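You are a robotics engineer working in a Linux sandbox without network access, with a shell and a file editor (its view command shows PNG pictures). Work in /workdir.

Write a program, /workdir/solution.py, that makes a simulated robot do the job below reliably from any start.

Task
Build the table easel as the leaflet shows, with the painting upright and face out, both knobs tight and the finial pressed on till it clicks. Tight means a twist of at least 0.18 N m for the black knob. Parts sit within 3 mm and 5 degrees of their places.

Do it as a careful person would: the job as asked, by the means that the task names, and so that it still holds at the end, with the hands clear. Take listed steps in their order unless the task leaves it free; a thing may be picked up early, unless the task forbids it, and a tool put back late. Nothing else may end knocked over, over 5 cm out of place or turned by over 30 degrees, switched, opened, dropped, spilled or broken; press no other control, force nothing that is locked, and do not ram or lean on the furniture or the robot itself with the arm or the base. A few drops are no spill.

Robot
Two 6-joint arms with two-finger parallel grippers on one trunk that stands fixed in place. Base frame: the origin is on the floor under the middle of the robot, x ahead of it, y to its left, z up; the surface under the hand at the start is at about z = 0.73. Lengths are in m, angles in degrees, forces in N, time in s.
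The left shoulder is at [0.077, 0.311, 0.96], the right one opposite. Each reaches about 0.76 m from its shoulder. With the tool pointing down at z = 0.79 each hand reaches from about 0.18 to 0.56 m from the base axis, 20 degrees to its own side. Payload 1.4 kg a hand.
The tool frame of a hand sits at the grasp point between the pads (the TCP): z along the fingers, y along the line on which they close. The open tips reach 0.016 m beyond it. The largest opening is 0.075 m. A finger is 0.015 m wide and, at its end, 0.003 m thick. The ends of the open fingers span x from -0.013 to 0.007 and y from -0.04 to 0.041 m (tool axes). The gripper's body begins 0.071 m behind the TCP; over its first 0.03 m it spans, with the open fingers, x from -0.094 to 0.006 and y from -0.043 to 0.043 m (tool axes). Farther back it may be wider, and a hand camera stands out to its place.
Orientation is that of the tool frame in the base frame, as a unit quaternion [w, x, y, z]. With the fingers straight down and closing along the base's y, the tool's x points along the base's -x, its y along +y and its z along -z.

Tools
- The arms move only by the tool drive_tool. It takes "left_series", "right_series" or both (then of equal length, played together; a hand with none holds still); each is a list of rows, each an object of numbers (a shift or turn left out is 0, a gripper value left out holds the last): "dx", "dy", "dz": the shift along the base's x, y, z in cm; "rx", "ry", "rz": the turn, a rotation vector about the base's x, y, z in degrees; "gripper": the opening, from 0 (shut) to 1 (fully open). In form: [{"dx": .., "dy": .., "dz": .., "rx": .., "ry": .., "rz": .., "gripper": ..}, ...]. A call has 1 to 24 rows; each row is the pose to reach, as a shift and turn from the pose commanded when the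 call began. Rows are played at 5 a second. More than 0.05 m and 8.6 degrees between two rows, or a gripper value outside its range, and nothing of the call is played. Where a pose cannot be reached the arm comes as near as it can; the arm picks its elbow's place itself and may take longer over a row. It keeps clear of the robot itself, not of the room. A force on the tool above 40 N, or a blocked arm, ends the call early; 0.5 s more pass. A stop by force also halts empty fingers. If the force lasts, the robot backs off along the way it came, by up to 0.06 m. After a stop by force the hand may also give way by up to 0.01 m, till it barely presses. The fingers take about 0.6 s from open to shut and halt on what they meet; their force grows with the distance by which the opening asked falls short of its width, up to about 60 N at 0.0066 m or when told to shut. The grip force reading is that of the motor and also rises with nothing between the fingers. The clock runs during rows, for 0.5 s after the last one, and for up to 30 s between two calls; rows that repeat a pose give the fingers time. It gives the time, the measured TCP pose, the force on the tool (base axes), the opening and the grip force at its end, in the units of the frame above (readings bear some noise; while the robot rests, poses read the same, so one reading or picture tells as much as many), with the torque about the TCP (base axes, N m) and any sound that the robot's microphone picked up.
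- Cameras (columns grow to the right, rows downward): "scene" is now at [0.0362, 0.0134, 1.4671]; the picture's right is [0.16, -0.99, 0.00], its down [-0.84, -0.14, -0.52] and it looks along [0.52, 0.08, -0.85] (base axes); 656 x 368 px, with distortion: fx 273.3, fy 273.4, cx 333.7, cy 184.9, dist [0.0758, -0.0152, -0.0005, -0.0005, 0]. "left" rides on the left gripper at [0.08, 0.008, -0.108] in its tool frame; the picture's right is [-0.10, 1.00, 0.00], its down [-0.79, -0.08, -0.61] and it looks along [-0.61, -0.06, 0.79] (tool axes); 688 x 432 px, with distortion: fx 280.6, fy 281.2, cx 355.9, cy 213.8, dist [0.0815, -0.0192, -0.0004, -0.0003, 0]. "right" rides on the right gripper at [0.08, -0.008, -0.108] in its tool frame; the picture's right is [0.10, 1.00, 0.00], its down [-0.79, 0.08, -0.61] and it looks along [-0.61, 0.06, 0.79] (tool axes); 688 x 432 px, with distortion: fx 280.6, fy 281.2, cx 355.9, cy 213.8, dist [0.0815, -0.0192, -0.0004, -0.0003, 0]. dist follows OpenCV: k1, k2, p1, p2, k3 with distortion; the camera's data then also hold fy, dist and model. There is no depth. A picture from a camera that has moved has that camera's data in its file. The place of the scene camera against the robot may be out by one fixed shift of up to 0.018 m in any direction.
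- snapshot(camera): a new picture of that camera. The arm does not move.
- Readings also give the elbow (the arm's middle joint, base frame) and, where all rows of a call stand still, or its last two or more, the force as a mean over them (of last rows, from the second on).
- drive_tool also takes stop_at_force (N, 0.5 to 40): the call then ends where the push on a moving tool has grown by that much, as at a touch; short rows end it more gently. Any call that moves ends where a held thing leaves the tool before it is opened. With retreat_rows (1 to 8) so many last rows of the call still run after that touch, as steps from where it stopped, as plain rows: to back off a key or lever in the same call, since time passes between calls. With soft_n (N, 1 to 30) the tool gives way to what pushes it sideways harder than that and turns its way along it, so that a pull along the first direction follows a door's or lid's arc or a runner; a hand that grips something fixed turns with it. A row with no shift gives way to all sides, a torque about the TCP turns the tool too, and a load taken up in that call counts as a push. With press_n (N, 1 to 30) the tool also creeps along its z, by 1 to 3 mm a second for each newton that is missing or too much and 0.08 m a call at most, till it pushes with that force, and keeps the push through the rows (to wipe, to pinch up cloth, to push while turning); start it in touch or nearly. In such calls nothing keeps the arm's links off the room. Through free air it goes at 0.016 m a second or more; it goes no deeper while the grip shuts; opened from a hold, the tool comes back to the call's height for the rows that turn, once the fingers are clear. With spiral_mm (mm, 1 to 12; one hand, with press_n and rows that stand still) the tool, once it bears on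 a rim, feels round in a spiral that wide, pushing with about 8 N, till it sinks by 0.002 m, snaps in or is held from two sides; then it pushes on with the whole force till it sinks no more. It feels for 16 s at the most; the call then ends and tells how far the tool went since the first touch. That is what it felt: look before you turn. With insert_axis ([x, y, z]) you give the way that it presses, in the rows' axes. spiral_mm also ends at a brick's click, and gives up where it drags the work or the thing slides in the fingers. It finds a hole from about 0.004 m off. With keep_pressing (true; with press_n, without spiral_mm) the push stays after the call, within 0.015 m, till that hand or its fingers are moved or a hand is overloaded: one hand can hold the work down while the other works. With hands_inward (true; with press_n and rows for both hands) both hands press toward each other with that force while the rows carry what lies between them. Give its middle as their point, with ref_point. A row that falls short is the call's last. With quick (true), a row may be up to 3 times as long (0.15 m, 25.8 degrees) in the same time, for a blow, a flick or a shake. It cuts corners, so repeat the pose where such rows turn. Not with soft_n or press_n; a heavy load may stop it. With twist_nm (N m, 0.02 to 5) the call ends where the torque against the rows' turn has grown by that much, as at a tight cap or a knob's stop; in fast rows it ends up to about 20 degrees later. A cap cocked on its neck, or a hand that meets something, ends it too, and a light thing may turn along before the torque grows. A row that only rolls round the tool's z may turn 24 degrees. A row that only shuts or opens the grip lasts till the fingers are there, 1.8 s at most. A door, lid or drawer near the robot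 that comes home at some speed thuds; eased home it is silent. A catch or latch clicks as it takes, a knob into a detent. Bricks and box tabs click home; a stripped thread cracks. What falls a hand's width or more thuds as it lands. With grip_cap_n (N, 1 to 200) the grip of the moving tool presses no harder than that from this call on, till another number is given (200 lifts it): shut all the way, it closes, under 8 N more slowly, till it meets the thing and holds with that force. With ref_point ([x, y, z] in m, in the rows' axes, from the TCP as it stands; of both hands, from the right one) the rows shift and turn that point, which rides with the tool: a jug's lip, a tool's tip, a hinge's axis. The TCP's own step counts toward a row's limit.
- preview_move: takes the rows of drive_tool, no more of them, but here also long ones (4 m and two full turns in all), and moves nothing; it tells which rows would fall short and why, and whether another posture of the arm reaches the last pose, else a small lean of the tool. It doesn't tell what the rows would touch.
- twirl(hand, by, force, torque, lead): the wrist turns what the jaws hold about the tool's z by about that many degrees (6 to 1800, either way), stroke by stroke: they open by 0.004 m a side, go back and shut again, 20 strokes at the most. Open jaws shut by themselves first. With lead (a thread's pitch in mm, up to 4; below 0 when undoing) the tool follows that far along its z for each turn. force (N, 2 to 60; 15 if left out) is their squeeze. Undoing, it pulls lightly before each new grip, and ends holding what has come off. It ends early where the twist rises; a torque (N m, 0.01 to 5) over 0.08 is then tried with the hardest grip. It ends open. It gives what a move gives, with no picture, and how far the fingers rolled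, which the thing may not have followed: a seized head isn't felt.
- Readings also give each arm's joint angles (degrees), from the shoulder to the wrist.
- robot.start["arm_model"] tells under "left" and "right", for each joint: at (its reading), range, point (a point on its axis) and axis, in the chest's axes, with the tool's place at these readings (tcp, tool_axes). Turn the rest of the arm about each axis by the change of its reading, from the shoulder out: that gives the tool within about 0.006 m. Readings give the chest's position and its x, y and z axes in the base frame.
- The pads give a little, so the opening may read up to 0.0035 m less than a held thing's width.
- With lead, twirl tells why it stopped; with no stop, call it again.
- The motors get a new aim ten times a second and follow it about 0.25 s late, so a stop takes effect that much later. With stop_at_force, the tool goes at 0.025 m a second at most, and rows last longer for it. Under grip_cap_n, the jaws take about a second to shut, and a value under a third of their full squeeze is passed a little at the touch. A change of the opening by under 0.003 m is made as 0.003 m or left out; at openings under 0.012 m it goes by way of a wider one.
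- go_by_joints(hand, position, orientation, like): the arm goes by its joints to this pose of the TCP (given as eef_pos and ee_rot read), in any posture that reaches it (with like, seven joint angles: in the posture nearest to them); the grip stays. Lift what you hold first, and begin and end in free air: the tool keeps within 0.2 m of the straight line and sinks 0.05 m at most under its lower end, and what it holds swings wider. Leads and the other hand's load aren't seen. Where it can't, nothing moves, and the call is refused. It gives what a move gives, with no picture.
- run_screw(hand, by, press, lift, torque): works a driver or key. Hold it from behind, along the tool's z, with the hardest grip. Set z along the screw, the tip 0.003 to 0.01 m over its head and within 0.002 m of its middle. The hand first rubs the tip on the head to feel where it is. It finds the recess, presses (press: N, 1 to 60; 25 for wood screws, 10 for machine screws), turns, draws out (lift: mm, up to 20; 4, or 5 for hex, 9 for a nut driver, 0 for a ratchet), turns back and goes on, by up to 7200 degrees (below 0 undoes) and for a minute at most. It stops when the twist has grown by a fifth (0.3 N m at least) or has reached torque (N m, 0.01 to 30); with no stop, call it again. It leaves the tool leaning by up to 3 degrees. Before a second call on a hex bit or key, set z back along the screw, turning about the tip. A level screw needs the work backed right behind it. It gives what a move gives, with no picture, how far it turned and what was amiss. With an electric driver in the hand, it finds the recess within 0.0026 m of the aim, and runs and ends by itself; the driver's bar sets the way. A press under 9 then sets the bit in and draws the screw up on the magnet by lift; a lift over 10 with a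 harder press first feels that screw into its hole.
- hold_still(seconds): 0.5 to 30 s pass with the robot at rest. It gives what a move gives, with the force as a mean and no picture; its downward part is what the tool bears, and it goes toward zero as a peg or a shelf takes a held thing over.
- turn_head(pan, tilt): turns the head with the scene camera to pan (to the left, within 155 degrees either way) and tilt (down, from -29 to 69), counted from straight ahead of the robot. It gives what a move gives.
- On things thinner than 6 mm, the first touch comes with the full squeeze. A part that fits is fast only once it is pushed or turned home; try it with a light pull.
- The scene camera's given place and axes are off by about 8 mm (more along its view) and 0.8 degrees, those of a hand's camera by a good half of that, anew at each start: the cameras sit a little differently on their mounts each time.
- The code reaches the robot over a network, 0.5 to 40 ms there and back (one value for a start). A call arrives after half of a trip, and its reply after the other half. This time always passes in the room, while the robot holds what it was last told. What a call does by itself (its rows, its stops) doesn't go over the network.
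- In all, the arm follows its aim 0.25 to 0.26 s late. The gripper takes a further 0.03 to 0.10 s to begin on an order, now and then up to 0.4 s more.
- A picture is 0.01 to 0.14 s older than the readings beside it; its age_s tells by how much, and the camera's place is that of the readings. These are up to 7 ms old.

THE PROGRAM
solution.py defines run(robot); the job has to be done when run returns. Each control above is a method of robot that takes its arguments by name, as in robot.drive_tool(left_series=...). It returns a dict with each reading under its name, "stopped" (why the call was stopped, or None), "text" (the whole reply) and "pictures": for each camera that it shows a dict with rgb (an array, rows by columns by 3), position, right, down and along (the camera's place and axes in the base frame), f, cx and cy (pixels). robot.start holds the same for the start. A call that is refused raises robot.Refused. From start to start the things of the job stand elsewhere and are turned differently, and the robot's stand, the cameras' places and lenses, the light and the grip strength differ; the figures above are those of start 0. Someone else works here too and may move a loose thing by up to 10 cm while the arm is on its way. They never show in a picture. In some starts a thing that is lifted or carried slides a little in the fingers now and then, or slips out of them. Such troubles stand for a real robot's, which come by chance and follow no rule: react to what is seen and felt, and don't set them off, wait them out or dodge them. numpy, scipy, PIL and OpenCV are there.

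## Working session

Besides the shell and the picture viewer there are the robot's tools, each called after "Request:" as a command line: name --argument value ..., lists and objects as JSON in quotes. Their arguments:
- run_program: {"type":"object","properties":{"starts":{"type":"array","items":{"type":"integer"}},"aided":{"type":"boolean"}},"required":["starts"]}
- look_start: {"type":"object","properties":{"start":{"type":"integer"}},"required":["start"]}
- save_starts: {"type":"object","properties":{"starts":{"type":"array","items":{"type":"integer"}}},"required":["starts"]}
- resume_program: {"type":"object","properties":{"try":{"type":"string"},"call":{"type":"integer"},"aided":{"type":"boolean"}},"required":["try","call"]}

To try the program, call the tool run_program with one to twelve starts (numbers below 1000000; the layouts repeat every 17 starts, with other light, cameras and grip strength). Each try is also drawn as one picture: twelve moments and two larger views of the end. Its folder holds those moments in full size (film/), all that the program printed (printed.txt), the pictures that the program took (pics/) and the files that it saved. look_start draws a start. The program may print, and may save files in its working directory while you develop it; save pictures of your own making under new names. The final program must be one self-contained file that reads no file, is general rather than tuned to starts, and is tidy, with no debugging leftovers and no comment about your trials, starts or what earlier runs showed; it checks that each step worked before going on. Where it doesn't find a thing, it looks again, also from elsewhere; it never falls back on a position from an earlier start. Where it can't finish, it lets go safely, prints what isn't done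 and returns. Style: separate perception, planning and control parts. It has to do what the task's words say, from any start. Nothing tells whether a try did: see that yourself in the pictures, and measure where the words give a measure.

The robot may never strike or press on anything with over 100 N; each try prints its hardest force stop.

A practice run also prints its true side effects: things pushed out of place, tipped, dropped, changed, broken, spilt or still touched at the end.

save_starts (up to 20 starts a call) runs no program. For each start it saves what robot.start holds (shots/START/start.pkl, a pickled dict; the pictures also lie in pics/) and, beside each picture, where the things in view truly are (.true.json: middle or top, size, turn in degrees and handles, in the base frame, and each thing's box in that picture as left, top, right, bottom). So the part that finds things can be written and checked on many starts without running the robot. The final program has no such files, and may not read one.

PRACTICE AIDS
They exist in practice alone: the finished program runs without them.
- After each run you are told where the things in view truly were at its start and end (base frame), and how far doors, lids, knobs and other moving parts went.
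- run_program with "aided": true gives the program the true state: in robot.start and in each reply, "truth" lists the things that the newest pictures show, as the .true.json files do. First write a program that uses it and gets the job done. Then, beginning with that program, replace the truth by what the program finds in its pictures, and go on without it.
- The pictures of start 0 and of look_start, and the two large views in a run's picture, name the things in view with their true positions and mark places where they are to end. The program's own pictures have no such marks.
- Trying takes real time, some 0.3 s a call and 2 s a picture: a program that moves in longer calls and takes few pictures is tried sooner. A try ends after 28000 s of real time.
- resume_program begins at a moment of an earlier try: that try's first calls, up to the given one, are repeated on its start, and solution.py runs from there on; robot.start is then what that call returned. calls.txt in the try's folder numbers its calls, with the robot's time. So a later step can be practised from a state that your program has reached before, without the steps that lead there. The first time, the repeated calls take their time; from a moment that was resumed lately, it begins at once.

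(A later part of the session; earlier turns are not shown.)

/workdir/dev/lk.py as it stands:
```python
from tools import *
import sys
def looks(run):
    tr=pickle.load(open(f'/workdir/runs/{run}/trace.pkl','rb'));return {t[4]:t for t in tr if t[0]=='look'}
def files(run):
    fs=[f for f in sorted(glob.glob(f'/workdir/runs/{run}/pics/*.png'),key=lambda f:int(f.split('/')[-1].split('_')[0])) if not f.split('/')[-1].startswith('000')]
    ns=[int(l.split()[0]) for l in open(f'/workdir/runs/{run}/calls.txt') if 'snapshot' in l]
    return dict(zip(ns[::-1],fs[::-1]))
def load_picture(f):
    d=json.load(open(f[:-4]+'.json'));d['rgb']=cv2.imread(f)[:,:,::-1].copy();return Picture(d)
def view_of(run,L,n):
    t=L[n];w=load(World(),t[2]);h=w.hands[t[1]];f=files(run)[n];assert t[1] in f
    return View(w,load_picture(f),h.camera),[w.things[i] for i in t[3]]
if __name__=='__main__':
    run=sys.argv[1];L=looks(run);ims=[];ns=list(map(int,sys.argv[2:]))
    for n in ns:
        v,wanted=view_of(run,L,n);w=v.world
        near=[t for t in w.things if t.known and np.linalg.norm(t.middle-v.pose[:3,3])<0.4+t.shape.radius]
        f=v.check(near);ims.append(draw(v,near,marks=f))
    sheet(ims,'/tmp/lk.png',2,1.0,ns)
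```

```bash
cd /workdir/runs; tail -45 034_start76/log.txt | grep "TRUE\|nudged\|LOOK\|SETB\|STEP" | cut -c1-120; for s in 88 90 91; do echo == $s; f=040_start$s/log.txt; a=$(grep -n "STEP ledge" $f | head -1 | cut -d: -f1); b=$(grep -n "holding ledge" $f | head -1 | cut -d: -f1); sed -n "${a},${b}p" $f | grep -v "TRUE\|overview\|bad: \[\] \[\]" | cut -c1-160 | head -34; done
```

```text
2508.0   TRUE #1096 [0.365, 0.08] -175.0 ('painting', [-1, -14, 96]) ('peg', [66, 2, 22])
2508.0 LOOK AT right peg [-0.2  -0.56  1.62]
2518.5   TRUE #1099 [0.365, 0.08] -175.0 ('painting', [-1, -14, 96])
2523.2   TRUE #1101 [0.365, 0.08] -175.0 ('painting', [-1, -14, 96]) ('peg', [-65, 2, 22]) ('peg', [66, 2, 22])
2523.2 LOOK AT painting [-1.75  1.75 -0.65]
2523.2 STEP painting
2528.6   TRUE #1104 [0.365, 0.08] -175.0 ('painting', [-1, -14, 96]) ('peg', [66, 2, 22])
2536.4   TRUE #1107 [0.365, 0.08] -175.0 ('painting', [-1, -14, 96]) ('peg', [-65, 2, 22]) ('peg', [66, 2, 22])
2536.4 LOOK AT painting [-1.28  1.1  -0.22]
== 88
 537.0 STEP ledge
 537.0   head #283 30.0 [0.9]
 546.2   look left #286 2 bad: [] [('ledge', 0.88, '[-6.2 0.8 10.3|0.0 -0.8 0.5]')]
 546.2   examine ledge 98.1
 546.2   leads ledge [36.4 10.8 45.3]
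 546.2 SETBACK the ledge seems to be out of reach
 546.2 STEP ledge
 589.1   find ledge 623,644 0.69/5;
 589.1   find
 595.2   look left #305 2 bad: [] [('ledge', 0.92, '[0.4 -0.5 -1.6|-0.2 0.0 -0.0]')]
 595.2   examine ledge 94.2
 595.2   leads ledge [24.4  5.4 39.9]
 595.2  route ledge 9.6 left other hand [-47.  -8.  19.] [ 0.71  0.   -0.71] [-0.  1. -0.] [0.534, -0.24, 0.92]
 604.5   look left #308 3 bad: [] [('ledge', 0.88, '[0.2 -0.3 -0.7|0.1 -0.1 0.0]')]
 606.4   look left #310 3 bad: [] [('ledge', 0.88, '[0.3 -0.1 -0.7|0.0 0.1 -0.2]')]
 610.0   reach [0.4 0.7 -0.2|0.1 0.1 0.1]
 610.9   grip 0.0496 0.05 58.0
 613.0   look left #315 3 bad: [] [('ledge', 0.87, '[-0.9 -0.3 2.8|0.1 -0.2 -0.4]')]
 613.0  route ledge 7.0 left other hand [-46.  -8.  17.] [ 0.7   0.   -0.71] [-0.01  1.   -0.  ] [0.282, -0.176, 0.895]
 625.1   look left #318 4 bad: [] [('ledge', 0.89, '[-1.6 -0.1 -3.0|-0.5 4.3 0.2]')]
 631.3   look right #321 4 bad: [] [('ledge', 0.89, '[-0.4 -0.0 1.4|-0.1 0.0 0.1]')]
 633.1   look right #323 4 bad: [] [('ledge', 0.88, '[0.2 0.5 0.4|0.1 -0.0 0.0]')]
 636.7   reach [0.4 1.5 1.0|0.1 -0.2 -0.1]
 637.6   grip 0.0493 0.05 58.0
 641.1   look right #329 6 bad: [] [('ledge', 0.94, '[-0.3 0.0 0.4|0.1 0.1 0.1]')]
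 641.1  route ledge 4.1 right other hand [17. -8. 12.] [-0.6 -0.  -0.8] [ 0.  1. -0.] [0.328, -0.067, 0.961]
 657.0   look right #334 6 bad: [] [('ledge', 0.84, '[0.1 -0.0 -0.0|0.1 0.1 0.0]')]
 662.8   look left #337 3 bad: [] [('ledge', 0.86, '[0.9 0.9 0.9|-0.1 0.2 -0.2]')]
 664.6   look left #339 3 bad: [] [('ledge', 0.88, '[0.2 0.2 0.3|-0.0 0.1 -0.0]')]
 668.2   reach [0.1 0.2 -0.2|0.1 -0.0 0.2]
 669.1   grip 0.0202 0.0206 57.9
 672.4   look left #345 4 bad: [] [('ledge', 0.91, '[0.2 0.3 0.3|0.3 -0.4 -0.2]')]
 672.4  route ledge 0.6 left goal [-24. -28.  10.] [-0.39  0.92 -0.  ] [-0.01 -0.   -1.  ] [0.379, 0.138, 0.804]
 672.4 CHECKPOINT 345 holding ledge
== 90
 455.8 STEP ledge
 455.8   head #250 28.0 [0.89]
 464.4   look left #253 3 bad: [] [('ledge', 0.94, '[-0.3 0.1 0.4|0.2 0.0 0.0]')]
 464.4   examine ledge 106.9
 464.4   leads ledge [33.2  8.1 37.8]
 464.4  route ledge 9.7 left other hand [ 9. -8. 17.] [-0.71  0.   -0.71] [-0. -1.  0.] [0.268, 0.079, 1.065]
 479.5   look left #258 3 bad: [] [('ledge', 0.93, '[-0.3 -0.1 0.6|0.0 0.1 -0.0]')]
 481.4   look left #260 3 bad: [] [('ledge', 0.92, '[-0.1 0.7 -0.1|0.1 0.0 0.0]')]
 485.0   reach [0.9 0.4 -0.2|0.0 -0.1 -0.0]
 485.9   grip 0.0496 0.05 50.1
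 488.0   look left #265 3 bad: [] [('ledge', 0.89, '[-0.0 0.0 0.1|0.0 0.1 -0.1]')]
 488.0  route ledge 8.1 left other hand [10. -8. 17.] [-0.71 -0.   -0.71] [ 0. -1.  0.] [0.268, 0.078, 1.065]
 496.1   look left #267 3 bad: [] [('ledge', 0.93, '[-0.0 0.0 0.1|-0.0 0.0 0.0]')]
 508.5 SETBACK the right arm did not get where it was sent
 508.5 STEP ledge
 508.5   head #273 27.0 [0.88]
 508.5  route ledge 12.1 left other hand [10. -8. 17.] [-0.71 -0.   -0.71] [ 0. -1.  0.] [0.268, 0.078, 1.066]
 513.4   look left #275 3 bad: [] [('ledge', 0.93, '[-0.0 0.0 0.0|-0.0 0.1 -0.0]')]
 516.5   look right #277 3 bad: [] [('ledge', 0.64, '[0.1 0.1 0.2|-0.1 -0.1 0.0]')]
 518.3   look right #279 3 bad: [] [('ledge', 0.6, '[-0.1 -0.2 1.1|-0.2 -0.1 -0.0]')]
 521.9   reach [0.3 0.6 -0.7|-0.0 0.1 -0.1]
 522.8   grip 0.0133 0.014 50.0
 526.1   look right #285 3 bad: [] [('ledge', 0.87, '[0.4 -0.2 0.1|-0.4 -0.1 0.5]')]
 526.1  route ledge 3.6 right other hand [-36.   1.   7.] [ 1.   -0.01 -0.  ] [-0.    0.01 -1.  ] [0.345, -0.203, 0.917]
 536.1   look right #288 5 bad: [] [('ledge', 0.88, '[-0.2 0.1 -0.1|0.1 0.1 -0.2]')]
 542.6   look left #291 2 bad: [] [('ledge', 0.92, '[0.5 0.3 -0.4|-0.0 -0.0 -0.1]')]
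 544.5   look left #293 2 bad: [] [('ledge', 0.9, '[0.0 0.1 -0.2|-0.0 -0.0 -0.0]')]
 548.0   reach [-0.3 -0.8 -0.2|0.2 -0.0 -0.1]
 548.9   grip 0.0204 0.0206 49.7
 552.1   look left #299 2 bad: [] [('ledge', 0.84, '[-0.2 -0.2 -0.1|-0.0 0.1 0.4]')]
 552.1  route ledge 0.8 left goal [  5. -29.  10.] [-0.25  0.97 -0.  ] [ 0.  0. -1.] [0.381, 0.079, 0.804]
 552.1 CHECKPOINT 299 holding ledge
== 91
 524.7 STEP ledge
 524.7   head #290 26.0 [0.83]
 529.0   look left #292 3 bad: [] [('ledge', 0.93, '[0.8 0.0 0.2|0.0 0.0 0.0]')]
 529.0   examine ledge 104.5
 529.0   leads ledge [43.  18.9 45.8]
 529.0  route ledge 8.6 left other hand [-4. -8. 15.] [ 0.13  0.   -0.99] [-0.  1. -0.] [0.29, -0.187, 0.926]
 544.9   look left #297 3 bad: [] [('ledge', 0.88, '[-0.0 0.5 -0.1|-0.0 -0.2 -0.1]')]
 546.8   look left #299 3 bad: [] [('ledge', 0.89, '[-0.5 0.1 -0.1|-0.2 0.1 -0.1]')]
 550.4   reach [1.9 -0.7 2.3|0.3 0.6 -0.1]
 553.9   reach [1.1 -0.1 0.1|0.2 0.3 -0.1]
 554.8   grip 0.0494 0.05 57.9
 556.9   look left #306 3 bad: [] [('ledge', 0.86, '[0.4 0.1 0.3|0.1 0.0 -0.1]')]
 556.9  route ledge 8.1 left other hand [-5. -8. 14.] [ 0.13 -0.   -0.99] [-0.  1. -0.] [0.29, -0.188, 0.928]
 569.5   look left #309 2 bad: [] [('ledge', 0.91, '[0.1 0.0 0.1|0.0 0.1 0.0]')]
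 575.0   look right #312 4 bad: [] [('ledge', 0.91, '[-1.4 -0.9 -0.2|0.1 0.1 0.1]')]
 577.4   look right #314 5 bad: [] [('ledge', 0.89, '[-1.9 -0.1 0.2|-0.0 0.3 0.1]')]
 583.4   reach [-6.3 3.1 -7.3|-0.8 -1.4 0.7]
 585.1 SETBACK the right hand has met something
 585.1 STEP ledge
 585.1   head #318 18.0 [0.85]
 585.1  route ledge 36.8 left table [0.232, 0.346, 0.741]
 599.4   look left #321 3 bad: [] [('ledge', 0.9, '[-0.0 -0.0 0.0|0.0 -0.4 0.0]')]
 603.3   put down [0.2 0.7 -2.5|0.5 -0.1 0.0]
 607.0   look left #326 3 bad: [] [('ledge', 0.63, '[-7.5 -0.1 -0.9|-0.1 0.1 -0.2]')]
 607.0  route ledge 21.9 left table [22. -8. 18.] [-0.26  0.   -0.97] [-0.  1.  0.] [0.322, -0.122, 0.73]
 619.1   look left #330 2 bad: [] [('ledge', 0.58, '[2.3 0.8 -0.1|-0.3 -0.1 -0.5]')]
 621.0   look left #332 2 bad: [] [('ledge', 0.54, '[0.0 0.0 0.0|-0.0 -0.3 -0.2]')]
 624.6   reach [-0.9 0.1 -0.0|-0.1 0.0 -0.0]
 625.6   grip 0.0505 0.05 57.7
 627.7   look left #337 2 bad: [] [('ledge', 0.77, '[4.5 0.7 -10.2|1.3 -1.7 -0.6]')]
 627.7  route ledge 8.1 left other hand [19. -8. 28.] [-0.29 -0.02 -0.96] [-0.01  1.   -0.02] [0.329, -0.233, 0.973]
 639.2   look left #340 1 bad: [] [('ledge', 0.82, '[0.3 0.6 -0.6|2.7 -0.7 -0.0]')]
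 642.8   look right #343 4 bad: [] [('ledge', 0.85, '[-1.4 1.3 1.8|1.9 -0.2 0.4]')]
 644.7   look right #345 6 bad: [] [('ledge', 0.89, '[1.4 0.4 -0.7|0.6 0.1 0.0]')]
```

```bash
cd /workdir/dev; cat mv.py | head -20; python mv.py 040_start90 496 509 | cut -c1-220; python mv.py 040_start91 575 586 | cut -c1-220; python lk.py 040_start91 312 314 326 337
```

```text
from tools import *
import sys
tr=pickle.load(open(f'/workdir/runs/{sys.argv[1]}/trace.pkl','rb'));a,b=float(sys.argv[2]),float(sys.argv[3])
for t in tr:
    if t[0]=='move' and a<=t[7]['clock']<=b:
        _,h,start,post,aims,q,free,rep=t
        print(rep['clock'],h,'from',tool_at(h,start)[:3,3].round(3),'to',tool_at(h,post[-1])[:3,3].round(3),'miss',six(step_between(tool_at(h,post[-1]),tool_at(h,q))),'F',rep[h+'_wrist_force'])
        print('    goal',(post[-1]/DEG).round(1),'aim',(aims[-1]/DEG).round(1),'got',(q/DEG).round(1), rep['stopped'], re.findall('out of reach.*',rep['text']))
496.1 left from [0.51 0.53 0.79] to [0.28 0.09 1.08] miss [0.2 0.3 -0.5|-0.4 0.3 0.3] F [6.1, 0.7, 2.7]
    goal [ 16.5 -16.9 113.5  49.8  24.6 -50.2] aim [ 16.9 -18.  114.2  50.1  23.  -51. ] got [ 16.5 -17.2 113.6  49.6  25.1 -50.2] None []
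506.4 right from [ 0.3  -0.42  1.03] to [0.27 0.01 1.11] miss [31.2 21.2 -20.9|-3.6 9.2 4.4] F [0.3, -2.4, 0.4]
    goal [  44.8  -25.   127.5   14.7   48.9 -107.4] aim [  45.1  -25.9  128.7   13.7   47.8 -108.2] got [  41.4  -25.9  127.9   17.5   55.8 -105.7] None []
508.5 right from [ 0.3  -0.01  1.1 ] to [ 0.36 -0.09  1.13] miss [1.4 2.0 1.7|-0.2 -0.1 0.2] F [-1.9, 1.0, -6.2]
    goal [ 28.8 -24.9 118.5  25.9  61.5 -91.3] aim [ 28.3 -25.1 117.4  26.6  62.3 -90.5] got [ 28.7 -24.6 118.8  25.6  61.3 -91.2] None []
577.4 right from [ 0.28 -0.22  1.  ] to [ 0.28 -0.2   0.96] miss [-3.7 1.1 -4.6|-1.0 -1.3 -0.0] F [-0.8, -7.2, 8.0]
    goal [ -2.4  -6.7 123.1  66.   64.9  75.2] aim [ -1.7  -6.2 124.3  64.8  63.5  76.2] got [ -3.   -7.7 122.8  66.1  66.   75.1] None []
580.3 right from [ 0.28 -0.2   0.96] to [ 0.28 -0.18  0.91] miss [-4.9 2.3 -6.1|-0.6 -1.4 -0.0] F [1.1, -11.9, 11.2]
    goal [ -0.4   0.5 132.7  51.6  58.   76.6] aim [  0.5   1.4 133.9  50.4  56.3  77.7] got [ -1.4  -0.  131.8  52.6  59.4  75.9] None []
583.4 right from [ 0.28 -0.18  0.91] to [ 0.27 -0.15  0.86] miss [-5.9 3.4 -7.4|-0.9 -1.2 0.7] F [3.0, -17.2, 13.0]
    goal [  3.3  13.1 139.7  33.6  48.8  79.2] aim [  4.3  14.3 141.   32.2  47.   80.5] got [  1.6  12.4 139.   35.   50.   78.6] None []
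585.1 right from [ 0.28 -0.15  0.86] to [ 0.27 -0.16  0.88] miss [-3.4 8.3 -8.5|-1.9 -0.8 -0.1] F [1.6, -6.1, 1.9]
    goal [ -0.8  10.9 136.9  42.   49.2  74.1] aim [ -1.3   9.8 136.2  42.7  47.4  73.4] got [ -2.2  10.2 135.8  42.3  49.7  73.8] None []
```

View /tmp/lk.png

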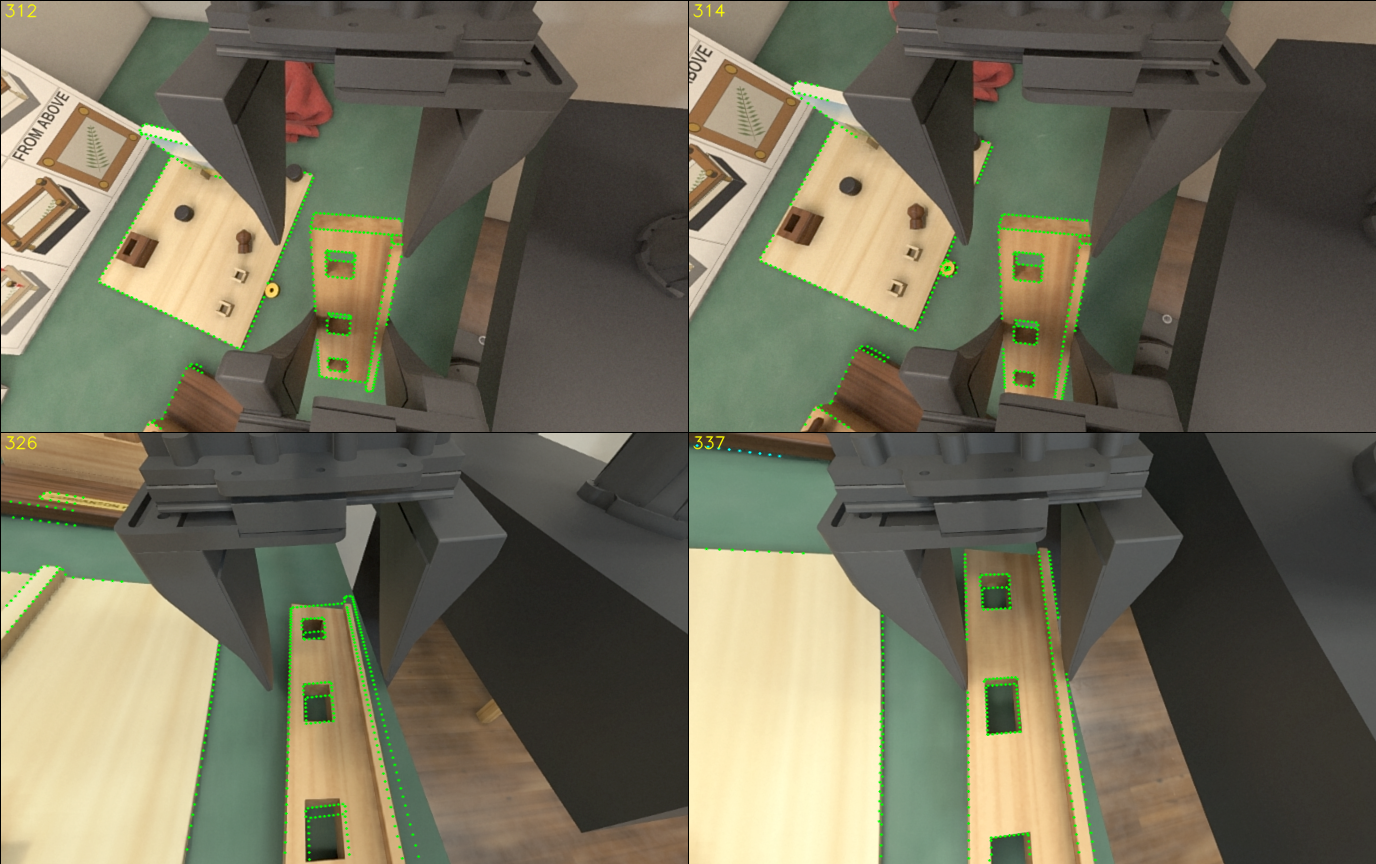

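```bash
cd /workdir/dev; sed -n 92,178p src/c2_robot.py; sed -n 1,75p src/i_motion.py; grep -n "def table_spots\|def by_table\|def anyhow\|def spots" src/j_routes.py
```

```text
        lever = (frames[..., link, :3, :] @ np.r_[middle, 1])[..., None, :] - frames[..., :6, :3, 3]
        torques = torques - 9.81 * mass * np.cross(axes, lever)[..., 2] * (np.arange(6) <= link)
    return torques


# A finger's cross-sections: z, the span in x, and the span in y from the pad outward (mm).
FINGER = np.array([(-60.5, -80, 7.2, 2.95, 26.6), (-32.5, -49, 6.0, 2.16, 16.45),
                   (-10.5, -29.2, 5.9, 0.72, 7.36), (16.2, -6, 5.9, 0.0, 2.75)])


def make_finger(side):
    rings = [rectangle(x1 - x0, y1 - y0, z, (x0 + x1) / 2, side * (y0 + y1) / 2) for z, x0, x1, y0, y1 in FINGER]
    shape = Shape()
    for k in range(3):
        shape.body(rings[k:k + 2], ends=(0, int(k == 2)))
    x, _, z = (shape.start + shape.end).T / 2 / MM
    outward = (side * shape.face_a[:, 1] > 0.5) | (side * shape.face_b[:, 1] > 0.5)
    shape.trust[(z < -33) | ((x < -5) & (z < 10) & outward)] = 0
    return shape.block(104, 27, -75, -54, -44, side * 15, trust=0)


FINGER_SHAPES = {side: make_finger(side) for side in (1, -1)}
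HAND_SHAPE = Shape().block(106, 90, -92, -63, -44).block(58, 58, -165, -92, -44).block(24, 30, -110, -92, -84)
CAMERA_SHAPE = Shape().block(104, 12, -126, -113, 32).block(34, 32, -132, -102, 86)
LINK_SHAPES = [(4, Shape().block(130, 66, -33, 33, -30)), (3, Shape().block(84, 70, -40, 50, -8)),
               (2, Shape().block(66, 66, 0, 245, -56)), (1, Shape().block(80, 90, -40, 305))]
# The robot takes its links for larger than they are when it keeps its arms apart.
LINK_HULLS = [(4, Shape().block(142, 78, -39, 39, -30)), (3, Shape().block(100, 86, -48, 58, -8)),
              (2, Shape().block(94, 94, -14, 259, -56)), (1, Shape().block(108, 118, -40, 319))]


def finger_balls():
    """Balls (x, y, z, radius) that fill the finger on the +y side, with its pad at y = 0."""
    balls, z = [], 14.8
    while z > -58:
        x0, x1, y0, y1 = (np.interp(z, FINGER[:, 0], FINGER[:, k]) for k in range(1, 5))
        r = (y1 - y0) / 2
        for x in np.linspace(x0 + 1.2 * r, x1 - 0.9 * r, math.ceil((x1 - x0) / max(2 * r, 4.5))):
            balls.append((x, y0 + r, z, r))
        z -= max(1.5 * r, 4.0)
    balls += [(x, y, -61, 8) for x in (-89, -76, 0) for y in (9, 20)]
    return np.array(balls) * MM


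FINGER_BALLS = finger_balls()
BETWEEN_FINGERS = FINGER_BALLS[FINGER_BALLS[:, 2] > -35 * MM][::4] * (1, 0, 1, 1)
# The balls of the hand's body and of the links are a little too large, to keep these well clear.
BODY_BALLS = MM * np.add((0, 0, 0, 3),
    [(x, y, -78, 14) for x in np.linspace(-84, -5, 5) for y in (-31, -10, 10, 31)]
    + [(-84, 0, -98, 14)] + [(-44, 0, z, 29) for z in (-105, -125, -145)]
    + [(x, 0, -119, 8) for x in (-5, 10, 25, 40, 55, 68)] + [(85, y, -115, 15) for y in (-6, 6)])
LINK_BALLS = [(link, MM * np.add((0, 0, 0, 8), balls)) for link, balls in (
    (4, [(0, 0, 0, 38), (-40, 0, 0, 38), (-72, 0, 0, 38)]),
    (3, [(0, 0, 0, 46), (-35, 0, 36, 34)]),
    (2, [(-58, 0, z, 36) for z in (60, 105, 150, 195)]),
    (1, [(0, 0, z, 48) for z in (90, 150, 210)] + [(0, 0, 264, 62)]))]


def hand_balls(*openings):
    """Balls that fill the hand, with the fingers at each of the openings."""
    fingers = [(FINGER_BALLS + (0, opening / 2, 0, 0)) * (1, side, 1, 1) for opening in openings for side in (1, -1)]
    return np.concatenate(fingers + [BODY_BALLS])


def place_balls(T, balls):
    """Balls (m x 4) moved by one pose or many: ... x m x 4."""
    centres = balls[:, :3] @ np.swapaxes(T[..., :3, :3], -1, -2) + T[..., None, :3, 3]
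    return np.concatenate([centres, np.broadcast_to(balls[:, 3:], centres.shape[:-1] + (1,))], -1)


def arm_balls(frames, in_hand):
    return np.concatenate([place_balls(frames[..., 6, :, :], in_hand)]
                          + [place_balls(frames[..., link, :, :], balls) for link, balls in LINK_BALLS], -2)


def hand_shapes(tool, opening):
    """The (shape, pose) pairs of a hand: its two fingers, its body and its camera."""
    fingers = [(FINGER_SHAPES[side], tool @ shift(y=side * opening / 2)) for side in (1, -1)]
    return fingers + [(HAND_SHAPE, tool), (CAMERA_SHAPE, tool)]


def arm_shapes(frames, opening, links=LINK_HULLS):
    return hand_shapes(frames[6], opening) + [(shape, frames[link]) for link, shape in links]


MOUNT = Shape().block(400, 900, 700, 885, -40)
TRUNK = Shape().block(110, 110, 885, 1400).block(200, 200, 1380, 1560)
# ======================================================================
# Planning, part 2: paths, and places from which to look
# ======================================================================

PARKED = np.array([-23, 0, 92, 78, 90, -20]) * DEG
RAISED = np.array([0, -20, 85, 55, 90, 0]) * DEG
JOINT_REACH = np.array([0.45, 0.5, 0.4, 0.28, 0.22, 0.13])
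LEEWAY = 18 * MM
CLOSE_RANGE, FAR_RANGE = (0.13, 0.27), (0.22, 0.42)


class Setback(Exception):
    """Something did not go as planned; the message tells what."""


class Stopped(Setback):
    """The robot has ended a call early."""


class OutOfReach(Setback):
    def __init__(self, thing):
        super().__init__(f"no hand can reach the {thing.place.name}")


class TurnedRound(Setback):
    def __init__(self, thing):
        super().__init__(f"the {thing.kind.name} is another way round than it seemed")


class Missing(Setback):
    def __init__(self, thing, what="is not where it was"):
        super().__init__(f"the {thing.kind.name} {what}")
        self.thing = thing


class Slipped(Missing):
    def __init__(self, thing):
        super().__init__(thing, "slipped out of the fingers")


def join_trees(ends, targets, advance):
    """Grows a tree of ways from each end toward the targets, till they meet; gives the whole way."""
    trees = [[[end]] for end in ends]

    def grow(tree, target):
        way = tree[np.linalg.norm(([way[-1] for way in tree] - target) * JOINT_REACH, axis=1).argmin()]
        tree.append(way + [advance(way[-1], target)])
        return tree[-1]

    for k, target in enumerate([ends[1], *targets]):
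        first = grow(trees[k % 2], target)
        second = grow(trees[1 - k % 2], first[-1])
        if second[-1] is first[-1]:
            return (first + second[-2::-1])[::1 - 2 * (k % 2)]
    return None


def straightened(way, is_free):
    """Leaves out corners of a way, and draws the others in."""
    way = list(way)
    for share in (0.5, 0.25, 0.25, 0.0):
        k = 1
        while k < len(way) - 1:
            if is_free(way[k - 1], way[k + 1]):
                del way[k]
                continue
            for pull in ((way[k - 1] + way[k + 1]) / 2, way[k - 1], way[k + 1]) if share else ():
                corner = way[k] + share * (pull - way[k])
                if is_free(way[k - 1], corner) and is_free(corner, way[k + 1]):
                    way[k] = corner
            k += 1
    return np.array(way)


class MotionPlanner:
236:    def by_table(self, kind, takers, finishers, space):
255:    def anyhow(self, thing, space, count=4000):
```

```bash
cd /workdir/dev; sed -n 75,143p src/i_motion.py; sed -n 180,268p src/j_routes.py
```

```text
class MotionPlanner:
    def __init__(self, world):
        self.world = world
        self.random = np.random.default_rng(0)

    def space(self, without=None, arm=None, more=()):
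        """The room and all things at rest, maybe without one of them and with one arm and its load."""
        things = [thing for thing in self.world.things if thing.known and thing is not without and thing.holder in (None, arm)]
        placed = self.world.room + [(thing.shape, thing.pose) for thing in things] + list(more)
        return Space(placed + (arm_shapes(arm.frames, arm.opening) if arm else []), self.world.clutter)

    def body(self, hand):
        """The balls of a hand and of what it holds."""
        held = self.world.held_by(hand)
        return np.concatenate([hand_balls(hand.opening)] + ([place_balls(held.local, held.kind.balls)] if held else []))

    def clearance(self, hand, q, space, table=True):
        return space.clearance(arm_balls(hand.frames_at(q), np.r_[self.body(hand), BETWEEN_FINGERS]), table=table)

    def detours(self, hand, start, goal, count):
        """Postures to go by: the two ends lifted and drawn back, and others between and around them."""
        normal = self.random.normal
        tools = tool_at(hand.name, np.array([start, goal]))[self.random.integers(2, size=count)]
        back = np.abs(normal(size=(count, 1))) * 0.06 * tools[:, :3, 2]
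        aside = np.c_[normal(size=(count, 2)) * 0.04, np.abs(normal(size=count)) * 0.2]
        tools[:, :3, 3] += aside * self.random.random((count, 1)) - back
        between = start + self.random.random((count, 1)) * (goal - start)
        between += self.random.random((count, 1)) * (RAISED - between) * (0, 1, 1, 0.5, 0.5, 0) + normal(size=(count, 6)) * 18 * DEG
        postures = np.r_[joints_for(hand.name, tools), between]
        return self.random.permutation(postures[joint_room(postures) > 3 * DEG])

    def path(self, hand, goal):
        """Postures between which the arm can go straight to the goal, clear of everything, or None."""
        if not np.all(np.isfinite(goal)):
            raise Setback(f"the {hand.name} arm cannot reach that far")
        space = self.space(arm=self.world.other(hand))
        ends = np.array([hand.q, goal])
        at_ends = self.clearance(hand, ends, space)

        def advance(a, b, leeway):
            """The farthest posture on the straight way from a to b that the arm gets to."""
            postures = np.linspace(a, b, 2 + int(np.abs(a - b) @ JOINT_REACH / 0.012))
            away = np.linalg.norm((postures[:, None] - ends) * JOINT_REACH, axis=2)
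            needed = np.minimum((at_ends - 1.5 * MM + 5 * leeway * away).min(1), leeway)
            for k in range(0, len(postures), 14):
                blocked = self.clearance(hand, postures[k:k + 14], space) <= needed[k:k + 14]
                if blocked.any():
                    return postures[max(k + blocked.argmax() - 3, 0)]
            return b

        for count, leeway in ((40, 1.5 * LEEWAY), (150, LEEWAY), (200, 0.7 * LEEWAY), (300, 0.45 * LEEWAY)):
            way = join_trees(ends, self.detours(hand, *ends, count), functools.partial(advance, leeway=leeway))
            if way is not None:
                return straightened(way, lambda a, b: advance(a, b, leeway) is b)[1:]
        return None

    def way_out(self, hand, length):
        """The pose to which an open hand best draws back from what it has let go."""
        tool, space = hand.pose, self.space(arm=self.world.other(hand))
        x, _, z = tool[:3, :3].T
        ways = unit([-z, -z + 0.5 * x, -z - 0.5 * x, -z + 0.6 * Z, -z + 2 * Z, Z])
        for share in (1, 0.7, 0.45):
            tools = np.array([[shift(*way * share * length * t) @ tool for t in (0.2, 0.4, 0.7, 1)] for way in ways])
            good = np.flatnonzero(joint_room(hand.rough_joints(tools)).min(1) > min(2 * DEG, joint_room(hand.q) - 0.7 * DEG))
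            if len(good):
                gaps = space.clearance(arm_balls(hand.frames_for(tools[good]), self.body(hand)), 0.01)
                return tools[good[np.argmax(gaps.min(1) + 0.2 * gaps.mean(1) + 1.5 * MM * (good == 0))], -1]
        return tool

            return Route(cost.min(), hand, grasps.pick([best]), "goal", goal.pose @ kind.alike()[like])

    @functools.cache
    def meeting_postures(self, hand):
        """Postures that put a hand where the other one can come, too."""
        postures = self.random.uniform(JOINT_LOW, JOINT_HIGH, (400000, 6))
        postures = postures[(joint_room(postures) > 14 * DEG) & (np.abs(postures[:, 0] - 25 * DEG) < 65 * DEG)]
        x, y, z = tool_at(hand.name, postures)[:, :3, 3].T
        return postures[(np.abs(x - 0.4) < 0.16) & (np.abs(y) < 0.25) & (np.abs(z - 1.0) < 0.17)][:2500]

    def by_other_hand(self, giver, kind, gives, takes, space):
        """The best way to pass the part from one hand to the other."""
        taker, drawn_back = self.world.other(giver), shift(z=-BACK_OFF)
        if not len(gives) or not len(takes):
            return None
        postures = self.meeting_postures(giver)
        postures = postures[space.clearance(arm_balls(giver.frames_at(postures), hand_balls(0.05)[::-3]), 0.05) > 2.5 * LEEWAY]
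        tools = giver.frames_at(postures)[:, 6]
        own_room = np.minimum(joint_room(postures), joint_room(giver.rough_joints(tools @ drawn_back)))
        gives, takes = gives.variety(24), takes.variety(60).moved(kind.alike(30 * DEG))
        options = []
        for a, (give, width, cost) in enumerate(zip(gives.tool, gives.width, gives.cost)):
            hand = Space(hand_shapes(give, width + LEAVING_SLACK))
            gap = np.array([hand.clearance(place_balls(takes.tool, hand_balls(across + TAKING_SLACK)), 0.02, table=False)
                            for across in (takes.width.min(), takes.width.max())]).min(0)
            fitting = takes.costing(np.where(gap > 4 * MM, takes.cost + np.exp(-gap / (8 * MM)), np.inf)).variety(10)
            for b, take in enumerate(fitting.tool):
                second = tools @ inverse(give) @ take
                room = np.minimum(own_room, joint_room(taker.rough_joints(second)))
                live = np.flatnonzero(room > 7 * DEG)
                room = np.minimum(room[live], joint_room(taker.rough_joints(second[live] @ drawn_back)))
                live, room = live[room > 7 * DEG], room[room > 7 * DEG]
                total = cost + fitting.cost[b] + room_cost(room) + 2 * (tools[live, 2, 3] - 0.85) + self.dislike(taker, second[live])
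                options += [(total[k], a, fitting.pick([b]), live[k]) for k in np.argsort(total)[:4]]
        for cost, a, take, k in sorted(options, key=lambda option: option[0])[:120]:
            part = tools[k] @ inverse(gives.tool[a])
            frames = taker.frames_for(part @ take.tool @ np.array([np.eye(4), drawn_back]))
            first = arm_shapes(giver.frames_at(postures[k]), gives.width[a])
            balls = arm_balls(frames, hand_balls(FULL_OPENING))
            if (min(space.clearance(balls, 0.05).min(), space.clearance(place_balls(part, kind.balls), 0.05)) > 2 * LEEWAY
                    and Space(first[2:4]).clearance(arm_balls(frames, BODY_BALLS)).min() > 12 * MM
                    and Space(first[4:]).clearance(balls).min() > 6 * MM):
                return Route(cost + 2.0, giver, gives.pick([a]), "other hand", part, take)

    def passers(self, hand, kind, finishes, space):
        """The grasps from which a hand can pass the part on to some grasps of the other one."""
        grasps = grasps_of(kind).variety(70)
        routes = [self.by_other_hand(hand, kind, grasps.pick([k]), finishes, space) for k in range(len(grasps))]
        return grasps.costing(np.array([route.cost if route else np.inf for route in routes]))

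    def free_spots(self, kind, space, count):
        """Poses in which the part could lie on the bare table."""
        spots = np.array([shift(x, y, TABLE_Z) @ turn_z(yaw) @ kind.rests[int(rest * kind.steady)] for x, y, yaw, rest in
                          self.random.uniform((0.22, -0.45, 0, 0), (0.52, 0.45, 2 * math.pi, 1), (12 * count, 4))])
        return spots[space.clearance(place_balls(spots, kind.balls), table=False) > 0.02][:count]

    def by_table(self, kind, takers, finishers, space):
        """The best way to put the part down so that it can be taken anew, if possible by one of the finishers."""
        spots = self.free_spots(kind, space, 30 if kind.is_round else 150)
        if not len(spots):
            return None
        berth, onward, routes = resting(spots, kind), np.full(len(spots), DEAD_END), []
        for hand, grasps in finishers.items():
            if len(grasps):
                grasps = grasps.variety(20)
                onward = np.minimum(onward, (self.rate(hand, kind, grasps, berth, space) + grasps.cost).min((1, 2)))
        for hand, grasps in takers.items():
            if len(grasps):
                grasps = grasps.variety(20)
                cost = self.rate(hand, kind, grasps, berth, space) + grasps.cost + onward[:, None, None]
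                spot, like, best = np.unravel_index(cost.argmin(), cost.shape)
                if np.isfinite(cost.min()):
                    routes.append(Route(cost.min() + 1.5, hand, grasps.pick([best]), "table", spots[spot] @ kind.alike()[like]))
        return cheapest(routes)

    def anyhow(self, thing, space, count=4000):
        """A way to let go of a held part just over the bare table, however it is turned."""
        hand, spots = thing.holder, self.random.uniform((0.22, -0.45, TABLE_Z), (0.52, 0.45, TABLE_Z), (count, 3))
        tools = frame(0.6 * self.random.normal(size=(count, 3)) - Z, self.random.normal(size=(count, 3)), spots)
        balls = place_balls(tools, self.body(hand))
        tools[:, 2, 3] += TABLE_Z + 4 * MM - np.min(balls[..., 2] - balls[..., 3], 1)
        tools = tools[joint_room(hand.rough_joints(np.array([tools, shift(z=0.03) @ tools]))).min(0) > 7 * DEG]
        balls = arm_balls(hand.frames_for(tools), self.body(hand))
        poses = tools[(space.clearance(balls, table=False) > LEEWAY) & (space.clearance(balls) > 3 * MM)] @ thing.local
        return cheapest(Route(2 * DEAD_END + apply(T, thing.shape.middle)[2], hand, None, "table", T) for T in poses)

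    def scoops(self, hand, thing, T, space, count):
        """Routes by which the lower finger can slide under an edge of the painting, if it lies at T, and raise that edge."""
        if thing.kind.name != "painting" or abs(T[2, 1]) < 0.5:
```

```bash
cd /workdir/dev; ls src; wc -l src/*; cat src/n_job.py
```

```text
a_geometry.py
b_shapes.py
c1_parts.py
c2_robot.py
c3_steps.py
d_edges.py
e_colours.py
f1_world.py
f2_view.py
g_finder.py
h_space.py
i_motion.py
j_routes.py
j_site.py
k_rig.py
l1_skills.py
l2_scouting.py
m_fitting.py
n_job.py
   127 src/a_geometry.py
   177 src/b_shapes.py
   193 src/c1_parts.py
   178 src/c2_robot.py
    46 src/c3_steps.py
   252 src/d_edges.py
    47 src/e_colours.py
   262 src/f1_world.py
   358 src/f2_view.py
   385 src/g_finder.py
    93 src/h_space.py
   226 src/i_motion.py
   421 src/j_routes.py
    87 src/j_site.py
   165 src/k_rig.py
   241 src/l1_skills.py
   122 src/l2_scouting.py
   532 src/m_fitting.py
   163 src/n_job.py
  4075 total
# ======================================================================
# Control, part 6: the whole job
# ======================================================================

class Job:
    TRIES = 12
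    # How far (mm) a part may seem to be off along its axes. Across a hole or a bar it has no room to be off at all.
    LIMITS = {"peg": (6, 6, 1.7), "painting": (1.6, 4.5, 2.5)}

    def __init__(self, robot):
        self.world = World()
        self.rig, self.planner = Rig(robot, self.world), SitePlanner(self.world)
        self.handling = Handling(self.world, self.rig, self.planner)
        self.scouting = Scouting(self.handling)
        self.base, self.site, self.done = self.world.one("base"), None, set()

    def is_home(self, step):
        if step.kind.name in ("knob", "finial"):
            return self.world.at(step).fast
        return np.all(np.abs(self.world.misplacement(step)) / MM < self.LIMITS.get(step.kind.name, (6, 6, 2.3)))

    def stand_base(self, step):
        """Sets the base where the arms reach all of the easel."""
        if self.site is None:
            self.site = self.planner.site()
        off = step_between(self.site, self.base.pose)
        if self.base.holder or np.linalg.norm(off[:3]) > 8 * MM or np.linalg.norm(off[3:]) > 4 * DEG:
            self.handling.put_down(self.base, self.handling.bring(self.base, resting(self.site, step.kind)))
        self.base.place = step

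    def choose(self, spare, goal):
        for thing in spare:
            self.handling.examine(thing)
        return self.planner.easiest(spare, goal)[0] if len(spare) > 1 else spare[0]

    def look_at(self, step):
        """Looks anew at a part that sits in the easel; tells whether it is seen there."""
        thing, seen = self.world.at(step), set()
        self.world.loosen(thing, thing.surprises)
        for hand in self.world.hands.values():
            fitting = Fitting(self.handling, step, thing, hand)
            with contextlib.suppress(Setback):
                fitting.inspect(0.45 * MM if step.kind.name == "peg" else 0.8 * MM)
            seen |= fitting.seen
        if thing not in seen:
            fitting.is_gone(step.travel)
        note("LOOK AT", step.name, thing in seen, thing in fitting.seen, self.world.misplacement(step) / MM)  # DEV
        return thing in seen | fitting.seen

    def mend(self, step, fitting):
        """Pushes a part along if it has only slid, and else takes it anew."""
        thing, way = self.world.at(step), way_home(self.world, step)
        if self.is_home(step):
            return
        if abs(way @ step.kind.slide) > 0.6 * np.linalg.norm(way) and len(self.planner.failures) < 2:
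            with contextlib.suppress(OutOfReach):
                return Nudging(self.handling, step, thing).run()
        if step.kind.name == "painting" and self.world.one("holder").place:
            raise OutOfReach(thing)
        hand, tool, width = self.planner.best_finisher(thing)
        self.handling.seize(hand, thing, tool, width)
        fitting(self.handling, step, thing).run(is_in=True)

    def fit(self, step):
        """Fits a step's part, or sets right one that is in but not at its place."""
        thing, fitting = self.world.at(step), FITTINGS.get(step.kind.name, Fitting)
        if not thing:
            spare = [thing for thing in self.world.all(step.kind.name) if not thing.place]
            goal = goal_of(step, self.base.pose @ EASEL)
            thing = next((thing for thing in spare if thing.holder), None) or self.choose(spare, goal)
            self.world.relabel(thing, inverse(self.handling.bring(thing, goal)) @ goal.pose)
            checkpoint(self.rig, "holding " + step.name, site=self.site)  # DEV
            fitting(self.handling, step, thing).run()
        if fitting is not Threading and not self.is_home(step):
            self.look_at(step)
            self.mend(step, fitting)
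        if fitting is Threading and not thing.fast:
            checkpoint(self.rig, "threaded", site=self.site)  # DEV
            Tightening(self.handling, step, thing).run()
        if not self.is_home(step):
            if np.linalg.norm(self.world.misplacement(step) * (1, 1, 0) * (1 - step.kind.slide)) > 15 * MM:
                self.world.put(thing, thing.pose, spread(1, 1), None, thing)
                thing.place = None
            raise Setback(f"the {step.name} is not at its place")

    def recover(self, setback):
        """Notes what has failed, and forgets a thing that is not where it was believed to be."""
        if self.handling.attempt and not isinstance(setback, (Slipped, TurnedRound)):
            self.planner.failures.append(self.handling.attempt)
        self.handling.attempt = None
        thing = setback.thing if isinstance(setback, Missing) else None
        hand = thing and thing.holder
        if hand and not isinstance(setback, Slipped) and thing.kind.fills(hand.opening, thing.width):
            self.handling.shake(hand, 3, 5)
        elif thing is self.base or thing and not (thing.place and (thing.place in self.done or self.look_at(thing.place))):
            if hand:
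                self.world.forget(thing)
                self.handling.open_and_withdraw(hand, thing.width)
            self.scouting.park_hands()
            self.world.forget(thing)
            thing.place = thing.place if thing is self.base else None

    def work_at(self, step):
        """Does a step, if need be in several tries."""
        setback, self.planner.failures = None, []
        for _ in range(self.TRIES):
            note("STEP", step.name)  # DEV
            try:
                if setback:
                    self.recover(setback)
                self.scouting.catch_up(step.kind)
                (self.fit if step.hosts else self.stand_base)(step)
                self.done.add(step)
                checkpoint(self.rig, step.name, site=self.site)  # DEV
                return
            except Setback as trouble:
                setback = trouble
                print(f"{step.name}: {setback}")
                note("SETBACK", setback)  # DEV
        if not (self.world.at(step) and self.base.known):
            raise setback

    def look_back(self, step):
        """Looks again at a part that only friction keeps at its place, and sets it right if it has crept."""
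        self.look_at(step)
        if not self.is_home(step):
            self.work_at(step)
            if np.linalg.norm(self.world.misplacement(step)) > 3 * MM:
                self.done.discard(step)

    def build(self):
        for step in STEPS:
            if step in self.done or STEPS.index(step) >= UPTO: continue  # DEV
            self.work_at(step)
            if step.name in ("right peg", "right collar", "left knob", "right knob", "finial"):
                for earlier in STEPS:
                    if earlier.kind.name == "peg" or earlier.kind.name == "painting" and step is STEPS[-1]:
                        self.look_back(earlier)

    def let_go(self):
        """Puts down whatever a hand still holds, and takes both hands clear."""
        for thing in self.world.things:
            if thing.holder:
                space = self.planner.space(without=thing)
                takers = self.planner.takers(thing, space)
                route = self.planner.by_table(thing.kind, takers, {}, space) or self.planner.anyhow(thing, space)
                with contextlib.suppress(Missing):
                    self.handling.put_down(thing, route.pose)
        self.scouting.park_hands()

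    def run(self):
        for stage in (self.build, self.let_go):
            try:
                stage()
            except Exception as trouble:
                traceback.print_exc(file=__import__("sys").stdout) if not isinstance(trouble, Setback) else None  # DEV
                print(f"Giving up: {trouble}")
        undone = [step.name for step in STEPS if step not in self.done]
        print("Not done: " + ", ".join(undone) if undone else "The easel is built.")


def run(robot):
    Job(robot).run()
```

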